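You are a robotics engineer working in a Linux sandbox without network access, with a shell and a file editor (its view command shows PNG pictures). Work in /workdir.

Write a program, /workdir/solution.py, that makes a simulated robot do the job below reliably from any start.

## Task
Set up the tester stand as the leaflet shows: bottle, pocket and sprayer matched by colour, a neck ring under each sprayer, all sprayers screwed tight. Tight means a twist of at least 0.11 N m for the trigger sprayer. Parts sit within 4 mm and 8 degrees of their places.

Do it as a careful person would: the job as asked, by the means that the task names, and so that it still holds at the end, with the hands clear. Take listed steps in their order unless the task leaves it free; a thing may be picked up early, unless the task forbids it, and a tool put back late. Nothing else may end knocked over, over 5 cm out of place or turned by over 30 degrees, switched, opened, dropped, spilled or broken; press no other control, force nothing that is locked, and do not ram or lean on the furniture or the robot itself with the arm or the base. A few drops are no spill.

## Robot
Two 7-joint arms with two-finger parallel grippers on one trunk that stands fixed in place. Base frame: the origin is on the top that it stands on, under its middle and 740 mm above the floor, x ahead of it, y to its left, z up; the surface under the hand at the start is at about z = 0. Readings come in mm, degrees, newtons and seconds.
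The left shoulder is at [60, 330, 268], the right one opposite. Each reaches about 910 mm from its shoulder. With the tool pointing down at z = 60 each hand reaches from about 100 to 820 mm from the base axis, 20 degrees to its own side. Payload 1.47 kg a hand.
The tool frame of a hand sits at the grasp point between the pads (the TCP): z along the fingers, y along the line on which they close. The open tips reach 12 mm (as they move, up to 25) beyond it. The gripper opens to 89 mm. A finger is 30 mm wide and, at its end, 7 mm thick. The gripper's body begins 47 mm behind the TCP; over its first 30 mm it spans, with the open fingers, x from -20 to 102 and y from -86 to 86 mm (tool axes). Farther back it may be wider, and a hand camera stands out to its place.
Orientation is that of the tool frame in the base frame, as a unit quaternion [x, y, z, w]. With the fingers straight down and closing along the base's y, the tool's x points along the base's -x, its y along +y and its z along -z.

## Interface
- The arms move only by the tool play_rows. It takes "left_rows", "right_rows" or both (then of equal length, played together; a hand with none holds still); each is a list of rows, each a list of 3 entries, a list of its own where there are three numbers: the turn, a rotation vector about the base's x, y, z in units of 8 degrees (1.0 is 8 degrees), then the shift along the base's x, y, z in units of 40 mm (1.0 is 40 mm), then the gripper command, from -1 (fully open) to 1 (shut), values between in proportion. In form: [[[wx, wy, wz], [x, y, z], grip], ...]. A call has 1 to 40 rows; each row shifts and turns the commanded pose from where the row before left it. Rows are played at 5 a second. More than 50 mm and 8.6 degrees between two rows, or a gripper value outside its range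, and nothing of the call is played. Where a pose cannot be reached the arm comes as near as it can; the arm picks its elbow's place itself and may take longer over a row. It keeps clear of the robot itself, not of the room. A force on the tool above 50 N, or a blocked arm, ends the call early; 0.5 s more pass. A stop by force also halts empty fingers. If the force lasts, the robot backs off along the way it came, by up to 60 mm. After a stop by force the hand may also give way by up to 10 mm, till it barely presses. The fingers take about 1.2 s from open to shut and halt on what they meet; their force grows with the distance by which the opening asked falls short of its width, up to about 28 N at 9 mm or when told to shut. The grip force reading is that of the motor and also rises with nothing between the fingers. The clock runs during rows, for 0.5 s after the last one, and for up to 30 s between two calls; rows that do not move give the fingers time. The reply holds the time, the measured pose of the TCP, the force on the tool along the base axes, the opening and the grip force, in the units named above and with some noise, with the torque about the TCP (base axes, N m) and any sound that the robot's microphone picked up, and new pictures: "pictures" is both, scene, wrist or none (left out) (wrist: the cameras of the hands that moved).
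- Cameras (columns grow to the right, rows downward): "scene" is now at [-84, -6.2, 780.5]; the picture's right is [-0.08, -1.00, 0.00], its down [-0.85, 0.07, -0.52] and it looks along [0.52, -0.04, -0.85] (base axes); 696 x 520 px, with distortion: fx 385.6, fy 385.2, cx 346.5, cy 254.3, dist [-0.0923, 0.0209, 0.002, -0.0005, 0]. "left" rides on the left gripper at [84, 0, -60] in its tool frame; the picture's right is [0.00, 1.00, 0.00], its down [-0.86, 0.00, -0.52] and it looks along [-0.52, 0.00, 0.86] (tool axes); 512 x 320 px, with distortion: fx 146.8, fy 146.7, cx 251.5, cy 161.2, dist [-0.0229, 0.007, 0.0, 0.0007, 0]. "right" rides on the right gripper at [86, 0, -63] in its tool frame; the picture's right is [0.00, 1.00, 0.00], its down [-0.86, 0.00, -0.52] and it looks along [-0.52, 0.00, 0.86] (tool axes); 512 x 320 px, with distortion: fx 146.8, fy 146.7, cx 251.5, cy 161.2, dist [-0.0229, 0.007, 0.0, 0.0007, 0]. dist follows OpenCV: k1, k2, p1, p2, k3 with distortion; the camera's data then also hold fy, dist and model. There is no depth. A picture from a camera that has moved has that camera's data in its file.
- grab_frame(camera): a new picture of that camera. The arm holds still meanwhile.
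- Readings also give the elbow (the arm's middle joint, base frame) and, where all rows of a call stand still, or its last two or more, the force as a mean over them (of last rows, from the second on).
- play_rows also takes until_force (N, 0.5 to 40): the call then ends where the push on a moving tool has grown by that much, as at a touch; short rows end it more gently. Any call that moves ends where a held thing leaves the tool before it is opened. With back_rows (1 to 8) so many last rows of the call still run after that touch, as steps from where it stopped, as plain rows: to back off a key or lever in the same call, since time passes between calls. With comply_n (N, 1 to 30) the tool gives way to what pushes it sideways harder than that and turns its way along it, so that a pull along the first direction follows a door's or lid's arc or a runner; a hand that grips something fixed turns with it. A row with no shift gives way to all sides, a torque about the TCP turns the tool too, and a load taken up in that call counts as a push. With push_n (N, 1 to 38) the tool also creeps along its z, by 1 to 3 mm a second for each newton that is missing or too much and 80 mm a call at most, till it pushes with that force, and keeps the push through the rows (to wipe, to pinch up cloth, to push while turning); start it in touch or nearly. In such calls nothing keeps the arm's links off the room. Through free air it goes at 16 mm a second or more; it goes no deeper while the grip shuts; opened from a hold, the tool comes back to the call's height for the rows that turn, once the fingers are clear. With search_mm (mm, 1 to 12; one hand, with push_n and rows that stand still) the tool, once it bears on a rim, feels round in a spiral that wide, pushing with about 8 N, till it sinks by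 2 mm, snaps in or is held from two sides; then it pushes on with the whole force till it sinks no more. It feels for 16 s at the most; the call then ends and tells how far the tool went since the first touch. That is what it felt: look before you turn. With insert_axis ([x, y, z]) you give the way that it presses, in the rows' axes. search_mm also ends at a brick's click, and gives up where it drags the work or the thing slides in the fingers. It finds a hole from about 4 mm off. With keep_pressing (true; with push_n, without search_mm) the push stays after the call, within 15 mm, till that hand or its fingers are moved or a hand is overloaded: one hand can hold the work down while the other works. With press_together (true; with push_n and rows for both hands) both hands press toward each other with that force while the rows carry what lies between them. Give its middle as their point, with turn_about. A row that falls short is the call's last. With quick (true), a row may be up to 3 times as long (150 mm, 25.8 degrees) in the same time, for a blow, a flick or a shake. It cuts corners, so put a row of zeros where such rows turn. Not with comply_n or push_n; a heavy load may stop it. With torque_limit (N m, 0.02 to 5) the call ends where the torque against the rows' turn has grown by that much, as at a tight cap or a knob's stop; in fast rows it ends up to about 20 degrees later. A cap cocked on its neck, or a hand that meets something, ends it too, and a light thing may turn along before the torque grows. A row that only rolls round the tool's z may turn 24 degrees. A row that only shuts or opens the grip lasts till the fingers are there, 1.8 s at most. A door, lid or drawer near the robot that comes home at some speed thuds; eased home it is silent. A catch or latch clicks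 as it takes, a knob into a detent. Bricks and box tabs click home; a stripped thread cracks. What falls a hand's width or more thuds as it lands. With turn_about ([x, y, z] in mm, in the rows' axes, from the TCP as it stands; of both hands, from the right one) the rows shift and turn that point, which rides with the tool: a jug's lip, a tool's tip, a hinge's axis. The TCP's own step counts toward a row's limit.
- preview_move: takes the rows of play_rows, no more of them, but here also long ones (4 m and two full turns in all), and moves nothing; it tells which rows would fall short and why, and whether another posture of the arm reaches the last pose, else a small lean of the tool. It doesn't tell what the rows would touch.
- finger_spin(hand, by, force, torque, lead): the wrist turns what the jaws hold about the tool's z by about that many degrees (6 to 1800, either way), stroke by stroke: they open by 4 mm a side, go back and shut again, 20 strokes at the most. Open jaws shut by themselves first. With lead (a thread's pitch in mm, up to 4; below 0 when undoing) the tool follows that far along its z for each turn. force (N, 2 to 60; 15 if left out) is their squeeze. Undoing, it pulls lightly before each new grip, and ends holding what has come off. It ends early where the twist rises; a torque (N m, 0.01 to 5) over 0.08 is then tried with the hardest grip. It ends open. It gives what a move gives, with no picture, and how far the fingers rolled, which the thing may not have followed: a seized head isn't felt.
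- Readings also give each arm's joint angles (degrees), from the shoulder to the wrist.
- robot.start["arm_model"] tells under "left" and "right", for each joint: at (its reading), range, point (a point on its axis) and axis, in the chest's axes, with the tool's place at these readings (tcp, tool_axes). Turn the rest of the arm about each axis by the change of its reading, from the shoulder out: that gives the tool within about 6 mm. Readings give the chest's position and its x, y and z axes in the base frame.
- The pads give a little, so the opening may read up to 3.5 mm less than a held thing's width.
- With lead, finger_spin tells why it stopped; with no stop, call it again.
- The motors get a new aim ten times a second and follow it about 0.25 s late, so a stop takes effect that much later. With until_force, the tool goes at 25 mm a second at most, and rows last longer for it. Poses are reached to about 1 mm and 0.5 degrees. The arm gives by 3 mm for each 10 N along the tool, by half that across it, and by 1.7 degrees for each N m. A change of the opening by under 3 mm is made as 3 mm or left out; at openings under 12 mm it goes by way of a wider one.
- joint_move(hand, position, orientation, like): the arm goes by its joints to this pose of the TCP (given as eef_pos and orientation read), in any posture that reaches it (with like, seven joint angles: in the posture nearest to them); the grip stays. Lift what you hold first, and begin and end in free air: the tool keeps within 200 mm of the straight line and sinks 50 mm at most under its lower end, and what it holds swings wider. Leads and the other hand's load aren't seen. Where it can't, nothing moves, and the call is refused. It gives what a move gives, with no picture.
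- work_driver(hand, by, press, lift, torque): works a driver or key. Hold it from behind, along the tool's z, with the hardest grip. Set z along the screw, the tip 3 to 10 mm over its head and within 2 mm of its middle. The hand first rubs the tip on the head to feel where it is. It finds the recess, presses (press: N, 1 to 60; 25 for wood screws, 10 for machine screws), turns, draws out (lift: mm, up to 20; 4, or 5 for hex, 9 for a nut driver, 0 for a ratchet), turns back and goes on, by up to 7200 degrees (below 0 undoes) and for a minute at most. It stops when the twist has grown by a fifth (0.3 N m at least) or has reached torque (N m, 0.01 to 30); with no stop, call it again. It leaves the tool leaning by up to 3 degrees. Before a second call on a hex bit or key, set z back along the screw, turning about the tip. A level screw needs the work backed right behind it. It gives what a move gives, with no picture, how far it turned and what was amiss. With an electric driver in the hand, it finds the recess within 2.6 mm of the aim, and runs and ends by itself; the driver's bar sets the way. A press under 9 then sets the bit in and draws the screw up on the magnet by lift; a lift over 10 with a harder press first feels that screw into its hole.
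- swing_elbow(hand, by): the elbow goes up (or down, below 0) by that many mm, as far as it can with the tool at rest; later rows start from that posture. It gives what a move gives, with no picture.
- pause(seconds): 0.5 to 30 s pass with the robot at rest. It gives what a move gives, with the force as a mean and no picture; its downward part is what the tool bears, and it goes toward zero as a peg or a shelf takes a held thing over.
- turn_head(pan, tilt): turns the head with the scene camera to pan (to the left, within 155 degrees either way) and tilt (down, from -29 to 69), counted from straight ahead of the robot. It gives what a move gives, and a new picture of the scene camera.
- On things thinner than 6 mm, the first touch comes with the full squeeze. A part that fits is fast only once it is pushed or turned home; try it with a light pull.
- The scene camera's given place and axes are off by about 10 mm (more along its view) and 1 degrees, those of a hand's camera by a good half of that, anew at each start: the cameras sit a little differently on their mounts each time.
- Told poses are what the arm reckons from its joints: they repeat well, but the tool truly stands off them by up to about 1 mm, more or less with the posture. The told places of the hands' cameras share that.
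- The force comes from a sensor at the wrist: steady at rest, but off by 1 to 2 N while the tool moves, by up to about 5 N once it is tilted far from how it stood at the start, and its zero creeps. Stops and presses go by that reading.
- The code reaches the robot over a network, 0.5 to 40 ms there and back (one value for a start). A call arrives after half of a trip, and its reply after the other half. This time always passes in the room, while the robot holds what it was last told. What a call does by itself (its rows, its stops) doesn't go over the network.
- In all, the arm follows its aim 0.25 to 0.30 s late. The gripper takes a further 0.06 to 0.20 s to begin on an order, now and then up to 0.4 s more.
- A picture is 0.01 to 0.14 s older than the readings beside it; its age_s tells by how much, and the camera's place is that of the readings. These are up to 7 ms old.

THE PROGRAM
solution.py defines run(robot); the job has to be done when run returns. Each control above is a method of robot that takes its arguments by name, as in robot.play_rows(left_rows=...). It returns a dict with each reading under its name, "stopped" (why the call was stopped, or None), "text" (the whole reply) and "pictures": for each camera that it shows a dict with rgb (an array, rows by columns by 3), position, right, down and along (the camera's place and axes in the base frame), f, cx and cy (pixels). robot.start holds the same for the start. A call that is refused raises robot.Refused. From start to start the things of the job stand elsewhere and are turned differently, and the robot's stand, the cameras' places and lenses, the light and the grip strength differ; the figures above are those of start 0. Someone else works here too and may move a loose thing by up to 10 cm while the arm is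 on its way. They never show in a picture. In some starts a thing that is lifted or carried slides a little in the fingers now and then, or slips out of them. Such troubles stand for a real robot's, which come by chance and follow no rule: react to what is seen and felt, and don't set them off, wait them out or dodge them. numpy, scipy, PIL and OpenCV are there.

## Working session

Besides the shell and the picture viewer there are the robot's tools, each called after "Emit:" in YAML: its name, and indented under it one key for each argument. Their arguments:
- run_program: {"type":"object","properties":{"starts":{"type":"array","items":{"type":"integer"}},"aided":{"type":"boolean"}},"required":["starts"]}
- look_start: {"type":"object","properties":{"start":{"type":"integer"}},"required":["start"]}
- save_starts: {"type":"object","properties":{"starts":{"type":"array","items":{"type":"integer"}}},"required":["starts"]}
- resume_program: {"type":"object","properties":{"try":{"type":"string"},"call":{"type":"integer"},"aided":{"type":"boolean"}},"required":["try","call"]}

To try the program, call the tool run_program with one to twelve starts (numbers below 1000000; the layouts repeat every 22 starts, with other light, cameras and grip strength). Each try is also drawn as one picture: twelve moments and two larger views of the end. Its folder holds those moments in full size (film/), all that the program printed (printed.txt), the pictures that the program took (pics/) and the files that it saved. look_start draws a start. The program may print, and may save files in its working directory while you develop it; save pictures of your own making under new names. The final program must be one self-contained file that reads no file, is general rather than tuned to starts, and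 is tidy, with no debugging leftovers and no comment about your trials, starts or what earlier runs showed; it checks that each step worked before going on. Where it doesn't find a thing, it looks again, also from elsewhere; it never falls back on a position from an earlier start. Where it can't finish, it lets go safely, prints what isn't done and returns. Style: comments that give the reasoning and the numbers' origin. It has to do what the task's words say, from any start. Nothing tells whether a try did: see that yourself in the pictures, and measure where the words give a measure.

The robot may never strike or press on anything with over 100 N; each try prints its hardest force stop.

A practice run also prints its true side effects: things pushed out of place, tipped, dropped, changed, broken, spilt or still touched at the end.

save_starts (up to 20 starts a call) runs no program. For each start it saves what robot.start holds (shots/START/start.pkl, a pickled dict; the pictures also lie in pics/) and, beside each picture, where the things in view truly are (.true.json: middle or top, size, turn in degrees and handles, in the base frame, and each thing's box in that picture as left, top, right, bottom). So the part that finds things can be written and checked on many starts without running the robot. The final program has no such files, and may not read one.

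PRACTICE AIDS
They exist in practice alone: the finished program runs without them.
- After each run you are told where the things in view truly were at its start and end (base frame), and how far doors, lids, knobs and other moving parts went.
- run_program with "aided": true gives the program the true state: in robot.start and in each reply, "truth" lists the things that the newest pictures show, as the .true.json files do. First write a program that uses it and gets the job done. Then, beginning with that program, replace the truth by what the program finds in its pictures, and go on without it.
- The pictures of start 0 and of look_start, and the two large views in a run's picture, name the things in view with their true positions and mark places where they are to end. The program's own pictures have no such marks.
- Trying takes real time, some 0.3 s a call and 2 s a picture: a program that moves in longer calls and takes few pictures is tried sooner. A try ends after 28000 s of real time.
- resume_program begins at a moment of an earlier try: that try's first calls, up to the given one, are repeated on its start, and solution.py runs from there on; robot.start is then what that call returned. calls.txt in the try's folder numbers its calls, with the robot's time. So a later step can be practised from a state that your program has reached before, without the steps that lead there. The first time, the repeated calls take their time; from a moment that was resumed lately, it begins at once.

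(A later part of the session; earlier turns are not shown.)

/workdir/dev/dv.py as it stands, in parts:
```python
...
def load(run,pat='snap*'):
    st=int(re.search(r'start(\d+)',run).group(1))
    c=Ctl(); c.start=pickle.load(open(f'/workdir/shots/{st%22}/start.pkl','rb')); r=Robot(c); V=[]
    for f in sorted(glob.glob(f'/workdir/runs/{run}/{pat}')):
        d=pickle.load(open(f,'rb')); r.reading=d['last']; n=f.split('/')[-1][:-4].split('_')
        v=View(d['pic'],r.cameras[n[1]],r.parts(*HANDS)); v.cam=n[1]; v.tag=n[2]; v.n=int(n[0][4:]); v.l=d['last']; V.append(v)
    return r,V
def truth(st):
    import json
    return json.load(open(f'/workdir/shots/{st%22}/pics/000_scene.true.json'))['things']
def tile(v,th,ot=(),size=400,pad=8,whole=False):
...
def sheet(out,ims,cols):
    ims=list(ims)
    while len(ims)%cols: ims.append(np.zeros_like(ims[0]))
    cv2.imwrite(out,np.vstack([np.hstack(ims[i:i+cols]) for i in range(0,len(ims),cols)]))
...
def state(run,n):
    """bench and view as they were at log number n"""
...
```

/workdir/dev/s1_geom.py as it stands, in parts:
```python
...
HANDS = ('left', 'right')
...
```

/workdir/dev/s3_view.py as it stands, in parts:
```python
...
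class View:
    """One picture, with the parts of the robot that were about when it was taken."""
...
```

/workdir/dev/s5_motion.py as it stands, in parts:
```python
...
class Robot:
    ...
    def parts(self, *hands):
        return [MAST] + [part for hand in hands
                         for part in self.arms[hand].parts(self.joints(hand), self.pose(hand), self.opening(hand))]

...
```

```bash
cd /workdir/dev; cat s6_search.py; cat regs.py; ls /workdir; ls /workdir/runs 2>/dev/null | tail -20
```

```text
from s2_shapes import *  #DEV
from s5_motion import *  #DEV

# ---------------------------------------------------------------- searching the table

TABLE = ((-100, 720), (-800, 850))      # where things may be: from and to, in x and in y


def likeness(image, material):
    """How much each pixel looks like the material, from 0 to 1."""
    image = cv2.GaussianBlur(image, (0, 0), 0.7)
    bright, chroma = image.mean(2), features(image)[..., :3]
    strength, tint = np.linalg.norm(chroma, axis=2), chroma[..., 2] - chroma[..., 0]
    if material in ('white', 'steel'):      # as bright as the beige table, but bluer by about 0.03
        return ramp(tint, 0.008, 0.02) * ramp(strength, 0.09, 0.05) * ramp(bright, 0.45, 0.6)
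    if material == 'slate':
        return ramp(tint, 0.01, 0.03) * ramp(strength, 0.15, 0.1) * ramp(bright, 0.75, 0.6)
    if material == 'dark':
        return ramp(bright, 0.6, 0.45) * ramp(strength, 0.2, 0.1)
    if material == 'post':
        around = cv2.medianBlur(np.clip(bright * 160, 1, 255).astype(np.uint8), 41) / 160
        return ramp(bright / around, 0.92, 0.8) * ramp(strength, 0.06, 0.03)
    if material == 'paper':     # print shows as fine detail all over
        detail = np.abs(bright - cv2.GaussianBlur(bright, (0, 0), 2)) > 0.03
        return ramp(cv2.GaussianBlur(detail.astype(np.float32), (0, 0), 5), 0.1, 0.3)
    expected = EXPECTED[MATERIAL[material], :3]
    along = chroma @ unit(expected)
    return ramp(along / np.linalg.norm(expected), 0.2, 0.45) * ramp(along / (strength + 1e-6), 0.85, 0.93)


def on_plane(view, picture, corner, pitch, cells):
    """An undistorted picture laid out on a level grid that begins at corner; its rows go along x."""
    to_camera = view.lens @ inverse(view.pose)[:3] @ np.c_[np.r_[Y * pitch, 0], np.r_[X * pitch, 0], np.r_[corner, 1]]
    laid = cv2.warpPerspective(picture, to_camera, cells[::-1], flags=cv2.INTER_LINEAR | cv2.WARP_INVERSE_MAP)
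    ahead = np.add.outer(to_camera[2, 1] * np.arange(cells[0]), to_camera[2, 0] * np.arange(cells[1]))
    return laid * (ahead + to_camera[2, 2] > 0)[..., None]


def template(shape, rest, pitch):
    """Points just inside a material count for the thing; points round it, as seen from above, count against.

    Gives (material, points, weight). Each material that is more than a speck has the same say.
    """
    points, normals, materials = shape.cloud(4.0)
    names = [name for name in LOOKS if name != 'print' and np.mean(materials == MATERIAL[name]) > 0.035]
    random, groups = np.random.default_rng(0), []
    for name in names:
        inside = random.permutation(moved(rest, points - normals)[materials == MATERIAL[name]])
        outside = inside + 3 * pitch * unit(random.normal(size=inside.shape) * (1, 1, 0))
        outside = outside[cKDTree(inside[:, :2]).query(outside[:, :2])[0] > 1.8 * pitch]
        groups += [(name, some[:160], sign / len(some[:160])) for some, sign in ((inside, 1), (outside, -1))]
    return groups


def scan(views, thing, rests, others, area, count=5, highest=0):
    """The likeliest few poses, best first, of a thing that lies in one of the ways of rests.

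    The colour of each point over the table is averaged over all views in which neither the robot nor
    another known thing covers it. The thing's template is then slid and turned through that volume,
    on the table or up to highest over it.
    """
    radius = thing.shape.radius
    pitch = 8.0 if radius > (40 if highest else 140) else 4.0
    cell, rim, (low, high) = np.array([1, 1, 2]) * pitch, math.ceil(radius / pitch) + 5, np.transpose(area)
    nx, ny, nz = np.ceil(np.r_[high - low, highest] / cell).astype(int) + 1
    free = [np.minimum(view.depths(others), view.robot_depths()) == FAR for view in views]
    rests = [(resting(thing.shape, up), period) for up, period in rests]
    top = max(moved(rest, thing.shape.corners)[:, 2].max() for rest, _ in rests) + highest

    @functools.cache
    def volume(material):
        heights, total = np.arange(0.5, top / cell[2] + 2) * cell[2], 0
        for view, mask in zip(views, free):
            picture = np.dstack([likeness(view.image, material) * mask, mask]).astype(np.float32)
            picture = cv2.undistort(picture, view.lens, view.distortion)
            total += np.array([on_plane(view, picture, np.r_[low - rim * pitch, height], pitch,
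                                        (nx + 2 * rim, ny + 2 * rim)) for height in heights])
        return total[..., 0] / (total[..., 1] + 0.3)

    found = []
    for rest, period in rests:
        groups = template(thing.shape, rest, pitch)
        for yaw in np.arange(0, period, min(math.degrees(2 * pitch / radius), 15 if highest else 10)):
            score = 0
            for material, points, weight in groups:
                points, likely = moved(turn(Z, yaw), points) / cell, volume(material)
                cells = np.c_[np.round(points[:, :2]) + rim, np.maximum(points[:, 2], 0)].astype(int).tolist()
                score += weight * sum(likely[k:k + nz, i:i + nx, j:j + ny] for i, j, k in cells)
            k, i, j = np.unravel_index(score.argmax(), score.shape)
            found.append((score.max(), shift(*np.r_[low, 0] + cell * (i, j, k)) @ turn(Z, yaw) @ rest))
    distinct = []
    for _, pose in sorted(found, key=lambda entry: -entry[0]):
        if len(distinct) < count and all(offset(thing, pose, other) > 10 for other in distinct):
            distinct.append(pose)
    return distinct


def offset(thing, one, two):
    """How far the thing's surface in one pose strays from its surface in the other."""
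    points = thing.shape.cloud(10.0)[0]
    return cKDTree(moved(one, points)).query(moved(two, points))[0].max()


def resting(shape, up):
    """The pose in which a shape lies on the table, over the origin, with that direction of its own up."""
    pose = turn(Rotation.align_vectors([Z], [up])[0].as_rotvec(degrees=True))
    return shift(*-moved(pose, shape.middle)[:2], -moved(pose, shape.corners)[:, 2].min()) @ pose
# the survey's search again, offline: regs.py RUN...
from dv import *
import sys,json,os
DEBUG.save=False
def rep(*a):
    if os.environ.get('V') and re.search(os.environ['V'],a[1]): print(a[1],a[2],a[3],np.array2string(a[4],precision=2))
    if a[0]=='find': Q.setdefault(a[1],[]).append(a[4])
DEBUG.log=rep
for run in sys.argv[1:]:
    log=open(f'/workdir/runs/{run}/log.txt').read(); n=int(re.search(r'\[\s*(\d+)[^\n]*find leaflet',log).group(1)); st=int(re.search(r'start(\d+)',run).group(1))
    r,b,_=state(run,n+1); V=[]; T={}
    for k in range(n):
        f=glob.glob(f'/workdir/runs/{run}/snap{k:03d}*')[0]; d=pickle.load(open(f,'rb')); r.reading=d['last']; cam=f.split('/')[-1].split('_')[1]
        V.append(View(d['pic'],r.cameras[cam],r.parts(*HANDS)))
        for x in d['truth']: T[x['name'],tuple(np.round(np.array(x['centre'])/3))]=x
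    for t in b.things[1:]: t.pose=None
    Q={}; t0=time.time(); b.find(V[1:]+V[:1]); o=[]
    for t in b.things[2:]:
        tr=[np.array(x['centre']) for x in T.values() if t.kind in x['name']]
        if t.pose is None: o.append(t.name+' MISSING')
        elif tr and (e:=min(np.linalg.norm(t.middle()-p) for p in tr))>3.5: o.append(f'{t.name} {e:.1f}')
    low=[(k,round(float(max(q.max() for q in v)),2)) for k,v in Q.items() if max(q.max() for q in v)<0.55]
    Q['rack']=Q['rack'][-1:]
    hang=[round(float(Q[c+' sprayer'][0].max()),2) for c in COLOURS[1:]]
    print(run,'%.0fs'%(time.time()-t0),'rack',None if b.rack.pose is None else (b.rack.pose[:2,3].round(1).tolist(),round(wrap(heading(b.rack.pose),180),1)),round(float(Q['rack'][0].max()),2),'hang',hang,o,low,flush=True)
dev
pics
runs
shots
solution.py
start0
v
038_start29
038_start30
038_start31
038_start32
038_start34
038_start35
038_start36
038_start37
039_start35
039_start39
039_start40
039_start41
039_start42
039_start43
039_start44
039_start45
039_start46
039_start47
039_start55
039_start57
```

```bash
cd /workdir/dev; export OMP_NUM_THREADS=1; cut -c1-220 ../runs/039_start42/log.txt | head -40; ls ../runs/039_start42 ../runs/039_start42/pics | head -60
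```

```text
[ 11  162s] find leaflet [636.4 460.7 133.2] lean 0 [0.68 0.36 0.46 0.37 0.31 0.64 0.68 0.5  0.29 0.31 0.3  0.29 0.31 0.68
 0.68 0.26 0.25 0.26 0.28 0.23 0.24 0.22 0.15 0.23] 
[ 11  185s] find blue bottle [403.3 251.9  79.8] lean 0 [0.73 0.75 0.54 0.73 0.55] off [ 0.3  0.9 -0.2]
[ 11  206s] find green bottle [351.6 547.8  79.8] lean 0 [0.29 0.32 0.69 0.68 0.75] off [ 1.6  0.8 -0.2]
[ 11  224s] find red bottle [326.7 267.2  79.7] lean 0 [0.69 0.7  0.69 0.54 0.54] off [ 0.7  1.2 -0.3]
[ 11  247s] find white bottle [ 430.7 -155.9   79.8] lean 0 [0.49 0.45 0.42 0.41 0.43] off [  27.7 -406.9   -0.2]
[ 11  265s] find red sprayer [301.1 357.6  95.5] lean 0 [0. 0. 0. 0.] off [-147.9  473.6   77.5]
[ 11  284s] find green sprayer [ 429.6 -198.1   95.5] lean 0 [0. 0. 0. 0.] off [ 7.6 21.9 -0.5]
[ 11  301s] find blue sprayer [ 421.3 -279.1   95.5] lean 0 [0.27 0.24 0.63 0.11] off [-0.7  0.9 -0.5]
[ 11  309s] find rack [ 430.2 -249.1   61.3] lean 0 [0.39 0.62 0.38 0.29] 
[ 11  315s] find ring [ 322.5 -135.5    9. ] lean 0 [0.83] off [ 0.5  1.5 -0. ]
[ 11  320s] find ring [ 146.8 -265.5    9. ] lean 0 [0.77] off [ 0.8  1.5 -0. ]
[ 11  325s] find ring [ 234.6 -125.4    9. ] lean 0 [0.83] off [ 0.6  0.6 -0. ]
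[ 11  332s] find ring [ 253.6 -254.3    9. ] lean 0 [0.81] off [ 0.6  1.7 -0. ]
[ 11  351s] find post [229.6  61.5   8. ] lean 90 [0.71 0.71 0.69 0.62 0.1  0.71 0.71 0.32 0.22] off [ 1.6  1.5 -0. ]
[ 11  367s] find green sprayer [ 417.3 -336.    95.5] lean 0 [0. 0. 0. 0. 0. 0. 0. 0.] off [ -4.7 -56.   -0.5]
[ 11  381s] find red sprayer [ 417.2 -334.7   95.5] lean 0 [0. 0. 0. 0. 0. 0. 0. 0.] off [ -4.8 -54.7  -0.5]
[ 11  398s] find white sprayer [ 421.3 -219.1   95.5] lean 0 [0.18 0.16 0.   0.   0.71 0.46 0.2  0.23] off [-0.7  0.9 -0.5]
[ 11  436s] find green sprayer [ 448.4 -115.    17.9] lean 93 [0.77 0.79 0.74 0.62 0.49] off [-0.6  1.  -0.1]
[ 11  466s] find red sprayer [ 416.1 -424.    15.4] lean 92 [0.76 0.59 0.76 0.73 0.31] off [1.1 0.  0.4]
[ 11  479s] find sign [494.6 357.8  44.5] lean 0 [0.82 0.82 0.52 0.82 0.51] off [ 0.6  0.8 -0.5]
[ 15  536s] stand [400.7  50.9  -0. ] -0.15 [-0.9 15.4 10.9  2.6  4.  11.2] [-2.9  5.7 -3.4 -3.4  1.1  6.9] [ 1.4 -5.  -2.3  3.5 -1.5 -0.1]
[ 15  536s] result stand [400.7  50.9  35.8] 
[ 15  536s] result leaflet [636.5 460.2 133.2] off [-18.5   1.2   0.2]
[ 15  536s] result blue bottle [403.6 252.2  79.8] off [ 0.6  1.2 -0.2]
[ 15  536s] result green bottle [352.2 547.4  79.8] off [ 2.2  0.4 -0.2]
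[ 15  536s] result red bottle [324.5 268.1  79.8] off [-1.5  2.1 -0.2]
[ 15  536s] result white bottle [ 430.8 -160.7   79.8] off [  27.8 -411.7   -0.2]
[ 15  536s] result rack [ 430.2 -249.6   61.3] 
[ 15  536s] result ring [ 322.6 -135.4    9. ] off [ 0.6  1.6 -0. ]
[ 15  536s] result ring [ 146.3 -265.7    9. ] off [ 0.3  1.3 -0. ]
[ 15  536s] result ring [ 235. -125.    9.] off [ 1.  1. -0.]
[ 15  536s] result ring [ 253.9 -253.7    9. ] off [ 0.9  2.3 -0. ]
[ 15  536s] result post [229.7  61.7   8. ] off [ 1.7  1.7 -0. ]
[ 15  536s] result blue sprayer [ 421.9 -279.6   95.5] off [-0.1  0.4 -0.5]
[ 15  536s] result green sprayer [ 448.7 -115.9   18.5] off [-0.3  0.1  0.5]
[ 15  536s] result red sprayer [ 415.7 -424.1   14.5] off [ 0.7 -0.1 -0.5]
[ 15  536s] result white sprayer [ 421.6 -219.1   95.5] off [-0.4  0.9 -0.5]
[ 15  536s] result sign [494.5 358.2  44.5] off [ 0.5  1.2 -0.5]
../runs/039_start42:
calls.txt
film
film.png
log.txt
pics
printed.txt
snap000_scene_.pkl
snap001_left_.pkl
snap002_left_.pkl
snap003_left_.pkl
snap004_left_.pkl
snap005_left_.pkl
snap006_right_.pkl
snap007_right_.pkl
snap008_right_.pkl
snap009_right_.pkl
snap010_right_.pkl
snap011_right_.pkl
snap012_right_.pkl
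snap013_left_.pkl
snap014_left_.pkl
solution.py

../runs/039_start42/pics:
000_left.json
000_left.png
000_right.json
000_right.png
000_scene.json
000_scene.png
009_scene.json
009_scene.png
013_left.json
013_left.png
016_left.json
016_left.png
020_left.json
020_left.png
022_left.json
022_left.png
028_left.json
028_left.png
035_right.json
035_right.png
037_right.json
037_right.png
041_right.json
041_right.png
043_right.json
043_right.png
049_right.json
049_right.png
054_right.json
054_right.png
062_right.json
062_right.png
071_left.json
071_left.png
079_left.json
```

```bash
cd /workdir/dev; cat s3_view.py; cat s2_shapes.py; cat dv.py
```

```text
from s1_geom import *  #DEV

# ---------------------------------------------------------------- pictures

def features(colours):
    """Chromaticity, which shading leaves alone, and a little brightness for the grey things."""
    total = colours.sum(-1, keepdims=True)
    return np.concatenate([(colours - total / 3) / (total + 0.25), 0.06 * total], -1)


EXPECTED = features(np.array(list(LOOKS.values())))
FAR = 1e4       # the depth of a pixel that shows none of the things asked for


def hues(colours):
    """The clear colour that each of colours has, as a material; grey, white and black count as table."""
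    vivid = [MATERIAL[name] for name in ('red', 'green', 'blue', 'yellow')]
    along = features(colours)[:, :3] @ unit(EXPECTED[vivid, :3]).T
    return np.where(along.max(1) > 0.09, np.take(vivid, along.argmax(1)), MATERIAL['table'])


class Camera:
    """Holds what a camera's told pose is off by, as a pose in the camera's own frame."""

    def __init__(self):
        self.error = np.eye(4)


class View:
    """One picture, with the parts of the robot that were about when it was taken."""

    def __init__(self, picture, camera, robot_parts):
        axes = np.array([picture['right'], picture['down'], picture['along']], float).T
        self.told = shift(*picture['position'])
        self.told[:3, :3] = Rotation.from_matrix(axes).as_matrix()
        self.camera, self.robot_parts = camera, robot_parts
        self.lens = np.array([[picture['f'], 0, picture['cx']], [0, picture['fy'], picture['cy']], [0, 0, 1.0]])
        self.distortion = np.array(picture['dist'], float)
        self.size = np.array(picture['rgb'].shape[1::-1])
        self.mask = self.masked_at = None
        rgb = picture['rgb'].astype(np.float32)
        self.image = rgb / self.table_colour(rgb)
        # Most of a picture is smooth, so the smaller steps between pixels three apart are grain.
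        smooth = cv2.blur(self.image, (1, 3))
        self.grain = np.percentile(np.linalg.norm(smooth[:, 3:] - smooth[:, :-3], axis=2), 25)

    @property
    def pose(self):
        return self.told @ self.camera.error

    @property
    def eye(self):
        return self.pose[:3, 3]

    def project(self, points):
        pose = self.pose
        local = (np.asarray(points, float) - pose[:3, 3]) @ pose[:3, :3]
        # Points behind the lens are pushed far out of the picture.
        x, y = (np.where(local[..., 2] > 1, np.clip(local[..., k] / np.maximum(local[..., 2], 1), -3, 3), 3)
                for k in (0, 1))
        k1, k2, p1, p2, k3 = self.distortion
        r = x * x + y * y
        gain = 1 + r * (k1 + r * (k2 + r * k3))
        bent = np.stack([x * gain + 2 * p1 * x * y + p2 * (r + 2 * x * x),
                         y * gain + p1 * (r + 2 * y * y) + 2 * p2 * x * y], -1)
        return bent * self.lens.diagonal()[:2] + self.lens[:2, 2]

    def rays(self, pixels):
        flat = cv2.undistortPoints(np.asarray(pixels, float).reshape(-1, 1, 2), self.lens, self.distortion)
        return unit(np.c_[flat[:, 0], np.ones(len(flat))] @ self.pose[:3, :3].T)

    def depths(self, things):
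        """How far off these things are at each pixel, with a rim of 2 px; worked out at every third pixel."""
        columns, rows = (np.arange(1, size + 1, 3) for size in self.size)
        rays = self.rays(np.stack(np.meshgrid(columns, rows), -1))
        depth = np.minimum(cast(self.eye, rays, things)[0], FAR).reshape(len(rows), -1)
        depth = cv2.erode(np.kron(depth, np.ones((3, 3))), np.ones((5, 5), np.uint8))
        return depth[:self.size[1], :self.size[0]]

    def robot_depths(self):
        """Worked out anew when the camera has been corrected by much."""
        if self.masked_at is None or np.abs(self.camera.error - self.masked_at).max() > 0.7:
            self.masked_at, self.mask = self.camera.error, self.depths(self.robot_parts)
        return self.mask

    def unblocked(self, points, border=4):
        """Which points lie in the picture, and not behind the robot or right beside it."""
        pixels = self.project(points)
        u, v = np.clip(np.round(pixels), 0, self.size - 1).astype(int).T
        return (np.all((pixels >= border) & (pixels <= self.size - 1 - border), 1)
                & (self.robot_depths()[v, u] > np.linalg.norm(points - self.eye, axis=1) + 20))

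    def table_colour(self, rgb):
        """The table fills most of the work area and is brighter than most of what lies on it."""
        grid = np.stack(np.meshgrid(np.arange(0, 620, 10.0), np.arange(-600, 700, 10.0), [0.0]), -1).reshape(-1, 3)
        u, v = self.project(grid[self.unblocked(grid)]).astype(int).T
        colours = rgb[v, u] if len(u) > 200 else rgb.reshape(-1, 3)
        low, high = np.percentile(colours.sum(1), (45, 85))
        return np.median(colours[(colours.sum(1) >= low) & (colours.sum(1) <= high)], 0)

    def outline(self, thing, others):
        """Visible points on the thing's edges where two materials meet, about 2 px apart.

        Gives the points, their pixels, the edges' normals there and the colour step expected along those.
        """
        shape, eye = thing.shape, self.eye
        front = ((moved(inverse(thing.pose), eye) - shape.centres) * shape.normals).sum(1) > 0
        a, b = front[shape.edges[:, 2]], front[shape.edges[:, 3]]
        edges = shape.edges[(a != b) | (a & b & shape.creased)]
        start, end = (moved(thing.pose, shape.corners[edges[:, k]]) for k in (0, 1))
        length = np.minimum(np.linalg.norm(self.project(start) - self.project(end), axis=1), 200)
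        total = np.cumsum(length)
        along = np.arange(1.0, total[-1] if len(total) else 0, 2.0)
        edge = np.searchsorted(total, along)
        points = end[edge] + (start[edge] - end[edge]) * ((total[edge] - along) / length[edge])[:, None]
        keep = self.unblocked(points)
        points, edge = points[keep], edge[keep]
        distance = np.linalg.norm(points - eye, axis=1)
        ray, direction = unit(points - eye), unit(end[edge] - start[edge])
        aside = unit(np.cross(ray, direction)) / self.lens[0, 0]
        depth, material = cast(eye, unit(np.vstack([ray, ray - aside, ray + aside])), [thing, *others])
        material = material.reshape(3, -1)
        keep = ((depth[:len(ray)] > distance - 1.5) & (material[1] != material[2])
                & np.all(material[1:] < MATERIAL['print'], 0))
        pixels = self.project(points)
        tangent = unit(self.project(points + 0.1 * direction) - pixels)
        normal = np.c_[-tangent[:, 1], tangent[:, 0]]
        normal *= np.sign(((self.project(points + aside * distance[:, None]) - pixels) * normal).sum(1))[:, None]
        return points[keep], pixels[keep], normal[keep], (EXPECTED[material[2]] - EXPECTED[material[1]])[keep]

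    def colours_agree(self, thing, others):
        """For the visible points of the thing's main material: whether the picture has the right hue there."""
        points, normals, materials = thing.shape.cloud(4.0)
        main = np.bincount(materials).argmax()
        facing = (unit(moved(inverse(thing.pose), self.eye) - points) * normals).sum(1) > 0.4
        points = moved(thing.pose, points)[(materials == main) & facing]
        points = points[self.unblocked(points)][::1 + len(points) // 150]
        depth, material = cast(self.eye, unit(points - self.eye), [thing, *others])
        visible = (material == main) & (depth > np.linalg.norm(points - self.eye, axis=1) - 1.5)
        u, v = np.round(self.project(points[visible])).astype(int).T
        return hues(self.image[v, u]) == hues(np.array(list(LOOKS.values()))[[main]])

    def profiles(self, pixels, normal, offsets):
        """The colours at offsets along each normal, averaged over 3 px along the edge."""
        line, profile = pixels[:, None] + normal[:, None] * offsets[..., None], 0
        for step in (-1, 0, 1):
            spots = (line + step * normal[:, None, ::-1] * (1, -1)).astype(np.float32)
            profile += cv2.remap(self.image, spots, None, cv2.INTER_CUBIC, borderMode=cv2.BORDER_REPLICATE) / 3
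        return np.maximum(profile, 0)

    def find_edges(self, pixels, normal, expected, reach):
        """Along each normal, the offset of the likeliest edge within reach, and how much it is worth (0..1)."""
        offsets = np.arange(-reach - 1.5, reach + 1.6, 0.25)
        profile = self.profiles(pixels, normal, offsets)
        slope = np.linalg.norm(profile[:, 8:-4] - profile[:, 4:-8], axis=2)
        change = features(profile[:, 12:]) - features(profile[:, :-12])
        # Shade and sheen wash colours out, so an edge of other colours than expected still counts for a part.
        agreement = np.clip((unit(change) * unit(expected)[:, None]).sum(2), 0.65, 1) ** 2
        # Pale things are lighter or darker than the table as the light falls, so any step will do.
        agreement[np.linalg.norm(expected, axis=1) < 0.04] = 0.7
        offsets = offsets[6:-6]
        peak = np.zeros(slope.shape, bool)
        peak[:, 1:-1] = (slope[:, 1:-1] >= slope[:, :-2]) & (slope[:, 1:-1] > slope[:, 2:])
        score = peak * np.sqrt(slope) * agreement * np.exp(-(offsets / reach) ** 2)
        row, best = np.arange(len(score)), np.clip(score.argmax(1), 1, len(offsets) - 2)
        before, top, after = (slope[row, best + k] for k in (-1, 0, 1))
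        fine = np.clip(0.5 * (before - after) / np.minimum(before - 2 * top + after, -1e-6), -1, 1)
        # A shadow fades slowly, so what goes on changing on both sides of an edge is not counted.
        steps = np.diff(self.profiles(pixels, normal, offsets[best, None] + (-4.5, -1.5, 1.5, 4.5)), axis=1)
        left, step, right = np.maximum((steps * unit(steps[:, 1:2])).sum(2), 0).T
        worth = ramp(step - np.sqrt(left * right), 0.02 + 1.5 * self.grain, 0.09 + 3 * self.grain)
        return offsets[best] + 0.25 * fine, worth * ramp(agreement[row, best], 0, 0.6) * (score[row, best] > 0)


# How far a fit may move a thing: (mm along, degrees about) the axes of the frame that it is given in.
STANDING = (30, 30, 1e-3, 1e-3, 1e-3, 20)
LYING = (30, 30, 1.5, 3, 3, 20)
FIXED = (1e-3,) * 6
CAMERA_PLAY = (10, 10, 10, 1, 1, 1)     # what a camera's told pose may be off by
# Neighbouring edge points share their errors, so each counts as if it were this uncertain (px).
EDGE_NOISE = 1.5


def fit(views, things, others, play, reaches=(4, 3, 2, 1.5), frame=None, cameras=()):
    """Moves things, and the cameras named, till the outlines lie on the edges in the pictures.

    The play is counted in frame, or else about each thing's middle. Each round looks for edges within
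    one of reaches (px).
    """
    spread = np.concatenate([play] * len(things) + [CAMERA_PLAY] * len(cameras))
    moved_by, stiffness = np.zeros(len(spread)), np.diag(spread ** -2.0)
    for reach in reaches:
        frames = [shift(*thing.middle()) if frame is None else frame for thing in things]
        rates, offsets, worths = [np.zeros((0, len(spread)))], [[]], [[]]
        for view, (index, thing) in itertools.product(views, enumerate(things)):
            points, pixels, normal, expected = view.outline(thing, [*things[:index], *things[index + 1:], *others])
            if len(points) == 0:
                continue
            offset, worth = view.find_edges(pixels, normal, expected, reach)
            slope = np.stack([((view.project(points + 0.1 * axis) - pixels) * normal).sum(1) / 0.1
                              for axis in (X, Y, Z)], 1)
            rate = np.zeros((len(points), len(spread) // 6, 6))
            rate[:, index] = motion_rates(slope, points, frames[index])
            if view.camera in cameras:
                rate[:, len(things) + cameras.index(view.camera)] = -motion_rates(slope, points, view.pose)
            rates.append(rate.reshape(len(points), -1))
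            offsets.append(offset)
            worths.append(worth)
        rates, offsets, worths = np.vstack(rates), np.concatenate(offsets), np.concatenate(worths)
        step = np.zeros(len(spread))
        for softness in (1.0, 0.6, 0.4, 0.3, 0.3):     # edges that disagree with the rest lose their weight
            weight = worths / (1 + ((offsets - rates @ step) / (softness * reach)) ** 2) / EDGE_NOISE ** 2
            known = (rates.T * weight) @ rates + stiffness
            step = np.linalg.solve(known, (rates.T * weight) @ offsets - stiffness @ moved_by)
        moved_by += step
        step = step.reshape(-1, 6)
        for thing, axes, part in zip(things, frames, step):
            thing.pose = axes @ twist(part) @ inverse(axes) @ thing.pose
        for camera, part in zip(cameras, step[len(things):]):
            camera.error = camera.error @ twist(part)


def motion_rates(slope, points, frame):
    """How fast edges move in the picture as their points shift along and turn about the frame's axes."""
    return np.c_[slope @ frame[:3, :3], np.radians(np.cross(points - frame[:3, 3], slope) @ frame[:3, :3])]


def match(views, thing, others):
    """What share of the thing's visible outline lies on edges of the right colours, and how long it is (points)."""
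    good = [[]]
    for view in views:
        _, pixels, normal, expected = view.outline(thing, others)
        if len(pixels):
            offset, worth = view.find_edges(pixels, normal, expected, 2)
            good.append(worth * np.exp(-(offset / 1.2) ** 2))
    good, hue = np.concatenate(good), np.concatenate([[True], *(view.colours_agree(thing, others) for view in views)])
    return float(good.sum() / (len(good) + 10) * ramp(hue.mean(), 0.2, 0.7)), len(good)
from s1_geom import *  #DEV

# ---------------------------------------------------------------- the things
# Sizes are measured from close pictures. Each thing's frame is the one it has on the finished
# stand, whose x runs from the front row to the back row.

SEATS = {'white': (-58, -58, 8), 'red': (-58, 58, 8), 'green': (58, -58, 38), 'blue': (58, 58, 38)}
POCKET_DEPTH, SOCKET_FLOOR, SOCKET_DEPTH = 33.7, 8.0, 36.6
SHOULDER, MOUTH = 126.0, 159.5      # heights on a bottle
TUBE, HEAD_TOP = 108.0, 54.0        # below and above the rim of a sprayer's collar
POST_LENGTH, SIGN_DEPTH = 250.0, 20.0
RACK_TOP, RACK_HOLES = 122.5, (-90, -30, 30, 90)


def pocket(a, b, depth, seat):
    """Walls 3.6 mm thick round an opening of a by b, bevelled inward at the top."""
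    return hollow(oblong(a, b, 0), oblong(a + 7.2, b + 7.2, 0), oblong(a + 7.6, b + 7.6, depth),
                  oblong(a, b, depth - 3)) + seat


def stand_shape():
    return Shape(('slate', block(195, 230, 0, 8)), ('slate', block(70, 208, 8, 38, 58.7)),
                 ('steel', pocket(17.4, 17.4, SOCKET_DEPTH, (0, 0, SOCKET_FLOOR))),
                 *((colour, pocket(45.6, 65.9, POCKET_DEPTH, seat)) for colour, seat in SEATS.items()))


def rack_shape():
    parts = [('steel', block(40, 250, 110.5, RACK_TOP))]
    for y in (-118, 118):
        parts += [('steel', block(40, 13, 4, 110.5, 0, y)), ('steel', block(70, 22, 0, 4, 0, y))]
    parts += [('dark', rod(9.7, RACK_TOP - 1, RACK_TOP + 0.1, 3) + (0, y, 0)) for y in RACK_HOLES]
    return Shape(*parts)


def leaflet_shape():
    """A board that leans back by 29 degrees, with the dark view from above at its lower right."""
    return Shape(('dark', moved(turn(Y, 29), block(4, 91, 26, 106, 0, -151))),
                 ('paper', moved(turn(Y, 29), block(3, 420, 0, 303))))


def bottle_shape(colour):
    body = solid(rounded(39, 60.5, 10, 0), rounded(42, 63.4, 11, 3), rounded(42, 63.4, 11, 95), circle(42, SHOULDER))
    neck = solid(circle(24, SHOULDER), circle(24, MOUTH), circle(18, MOUTH))
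    return Shape((colour, body), ([colour] * 3 + ['dark'], neck), ('print', block(43, 39, 52, 91)))


def ring_shape():
    return Shape(('yellow', hollow(circle(33, 0), circle(40.7, 0), circle(34.5, 18), circle(26.3, 18))))


def sprayer_shape(colour):
    head = [(-33.5, 36.6), (-14.6, 29.5), (19.2, 27.7), (29.7, 31.7), (27.6, 43.5), (14.1, HEAD_TOP), (-34, HEAD_TOP)]
    trigger = [(-28.7, 31), (-32, 8.8), (-40.1, -8.6), (-38, -9.8), (-27.9, 8.4), (-21, 31)]
    return Shape((colour, slab(head, 25.2)), (colour, rod(31.5, 0.5, 16.5)), ('white', rod(18, 16.5, 28, 3)),
                 ('white', rod(4.2, -TUBE, 0.5, 2)), ('white', slab(trigger, 10.5)),
                 ('white', block(12.4, 15.5, 38.2, 52.8, -40.2)))


def post_shape():
    return Shape(('post', block(16, 16, -POST_LENGTH / 2, POST_LENGTH / 2)))


def sign_shape():
    return Shape(('red', block(4.6, 130, 25, 89)), ('red', block(24.7, 24.7, 0, 25)))
# dev helpers for the final modules
from s9_job import *
from s2_shapes import *
import pickle,glob,time,re
np.set_printoptions(precision=1,suppress=True,linewidth=160)
class Ctl:
    class Refused(Exception): pass
def load(run,pat='snap*'):
    st=int(re.search(r'start(\d+)',run).group(1))
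    c=Ctl(); c.start=pickle.load(open(f'/workdir/shots/{st%22}/start.pkl','rb')); r=Robot(c); V=[]
    for f in sorted(glob.glob(f'/workdir/runs/{run}/{pat}')):
        d=pickle.load(open(f,'rb')); r.reading=d['last']; n=f.split('/')[-1][:-4].split('_')
        v=View(d['pic'],r.cameras[n[1]],r.parts(*HANDS)); v.cam=n[1]; v.tag=n[2]; v.n=int(n[0][4:]); v.l=d['last']; V.append(v)
    return r,V
def truth(st):
    import json
    return json.load(open(f'/workdir/shots/{st%22}/pics/000_scene.true.json'))['things']
def tile(v,th,ot=(),size=400,pad=8,whole=False):
    ot=list(ot); o=[v.outline(t,ot+th[:i]+th[i+1:]) for i,t in enumerate(th)]
    uv=np.vstack([a[1] for a in o]); nr=np.vstack([a[2] for a in o]); ex=np.vstack([a[3] for a in o])
    off,w=v.find_edges(uv,nr,ex,1.5) if len(uv) else (np.zeros(0),np.zeros(0))
    box=uv if len(uv)>3 else np.clip(v.project(th[0].points()),0,v.size)
    c=(box.min(0)+box.max(0))/2; h=(box.max(0)-box.min(0)).max()/2+pad; H=size
    if whole: c=v.size/2; h=v.size[0]/2; H=int(size*320/512)
    k=size/2/h*(1 if v.size[0]>600 else -1); m=np.array([size,H])/2
    im=cv2.warpAffine(np.clip(v.image[:,:,::-1]*190,0,255).astype(np.uint8),np.array([[k,0,m[0]-k*c[0]],[0,k,m[1]-k*c[1]]]),(size,H),flags=cv2.INTER_CUBIC)
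    for p,g in zip(m+k*(uv-c),(w>0.4)&(np.abs(off)<0.9)): cv2.circle(im,(int(p[0]*16),int(p[1]*16)),12 if abs(k)<3 else 18,(255,0,255) if g else (255,255,0),-1,cv2.LINE_AA,4)
    cv2.putText(im,f'{getattr(v,"n","")} {th[0].name}',(3,12),0,0.4,(0,0,255),1)
    return im
def sheet(out,ims,cols):
    ims=list(ims)
    while len(ims)%cols: ims.append(np.zeros_like(ims[0]))
    cv2.imwrite(out,np.vstack([np.hstack(ims[i:i+cols]) for i in range(0,len(ims),cols)]))
def err(c): return np.r_[c.error[:3,3],rotvec(c.error)*10]
def state(run,n):
    """bench and view as they were at log number n"""
    f=glob.glob(f'/workdir/runs/{run}/snap{n-1:03d}*')[0]; d=pickle.load(open(f,'rb')); st=int(re.search(r'start(\d+)',run).group(1))
    c=Ctl(); c.start=pickle.load(open(f'/workdir/shots/{st%22}/start.pkl','rb')); r=Robot(c); r.reading=d['last']; b=Bench(r); s=d['state']
    th=b.things if int(run[:3])>38 else b.things[:2]+[b.rack]+b.things[2:6]+b.things[7:]
    for t,p in zip(th,s['poses']): t.pose=p
    for k,e in s['cams'].items(): r.cameras[k].error=e
    b.grips={h:(th[i],g) for h,(i,g) in s['grips'].items()}; b.fixed={th[i] for i in s['fixed']}
    r.asked=dict(s['asked'])
    cam=f.split('/')[-1].split('_')[1]; v=View(d['pic'],r.cameras[cam],r.parts(*HANDS)); v.n=n; v.cam=cam; DEBUG.truth=d['truth']
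    return r,b,v
def setjoints(r,h,j,opening=None):
    p=r.arms[h].tool(j); r.reading=dict(r.reading); r.reading[h+'_joint angles']=list(j); r.reading[h+'_eef_pos']=list(p[:3,3]); r.reading[h+'_orientation']=Rotation.from_matrix(p[:3,:3]).as_quat().tolist()
    if opening is not None: r.reading[h+'_grip_width']=opening
def why(sp,P,op,margin,load=None,tag=''):
    arm=sp.arm
    if P is None: print('  ',tag,'track fails'); return False
    for k,q in enumerate(P):
        if sp.admits([q],op,margin,load): continue
        balls,radii,pose=arm.balls(q),arm.radii,arm.tool(q); column,lower=slice(len(COLUMN)),slice(-len(LOWER_ARM),None)
        hand=moved(pose,carried_points(op,load,4.)); near=np.vstack([np.c_[hand,np.full(len(hand),3.)],np.c_[balls[lower],radii[lower]]])
        g=[sp.gap(balls[i:i+1],radii[i]) for i in range(column.stop,len(balls))]; d,i=sp.tree.query(hand)
        print('  ',tag,f'{k}/{len(P)}',q,'column %.0f arm %.0f (ball %d) hand %.1f at'%((cdist(near[:,:3],balls[column])-near[:,3:]-radii[column]).min(),min(g),np.argmin(g)+column.stop,d.min()),sp.tree.data[i[d.argmin()]],'zmin %.0f xmax %.0f'%(hand[:,2].min(),hand[:,0].max())); return False
    return True
def whyroute(sp,j,goal,op,load=None):
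    arm=sp.arm; start=arm.tool(j); print('goal',goal[:3,3],arm.posture(goal),sp.fits(goal,op,3,load))
    hang=max(-(carried_points(op,load,10.)@p[2,:3]).min() for p in (start,goal))
    for height in OVERHEAD+hang+np.array([0,40,80,120,170]):
        first,last=(p if p[2,3]>=height else arm.drawn_in(raised(p,height-p[2,3])) for p in (start,goal))
        over=arm.posture(last); print(' h %.0f'%height,over,sp.fits(first,op,15,load),sp.fits(last,op,15,load))
        if over is None: continue
        why(sp,arm.track(over,leg(last,goal)),op,3,load,'down'); T=arm.track(j,leg(start,first)); why(sp,T,op,1,load,'up')
        if T: why(sp,np.linspace(T[-1],over,2+int(np.abs((over-T[-1])/SWING_STEP).max())),op,15,load,'swing')
```

```bash
cd /workdir/dev; export OMP_NUM_THREADS=1; cat > w1.py <<'E'
from dv import *
import sys
run='039_start42'; n=11
r,b,_=state(run,n+1); V=[]
for k in range(n):
    f=glob.glob(f'/workdir/runs/{run}/snap{k:03d}*')[0]; d=pickle.load(open(f,'rb')); r.reading=d['last']; cam=f.split('/')[-1].split('_')[1]
    v=View(d['pic'],r.cameras[cam],r.parts(*HANDS)); v.n=k; V.append(v)
for t in truth(42):
    if 'bottle' in t['name'] or 'sprayer' in t['name']: print(t['name'],t['centre'],t.get('yaw'),t.get('turn'))
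w=b.bottles['white']
ims=[tile(v,[w],size=512,whole=True) for v in [V[0],V[1],V[3],V[6],V[8],V[9]]]
sheet('/workdir/v/w1.png',ims,3)
E
python w1.py
```

```text
spray bottle [403.0, 251.0, 80.0] 62.0 None
spray bottle [350.0, 547.0, 80.0] 48.0 None
spray bottle [326.0, 266.0, 80.0] -100.0 None
spray bottle [310.0, 386.0, 80.0] 47.0 None
trigger sprayer [422.0, -280.0, 96.0] -90.0 None
trigger sprayer [449.0, -116.0, 18.0] 163.0 None
trigger sprayer [415.0, -424.0, 15.0] -131.0 None
trigger sprayer [422.0, -220.0, 96.0] -90.0 None
```

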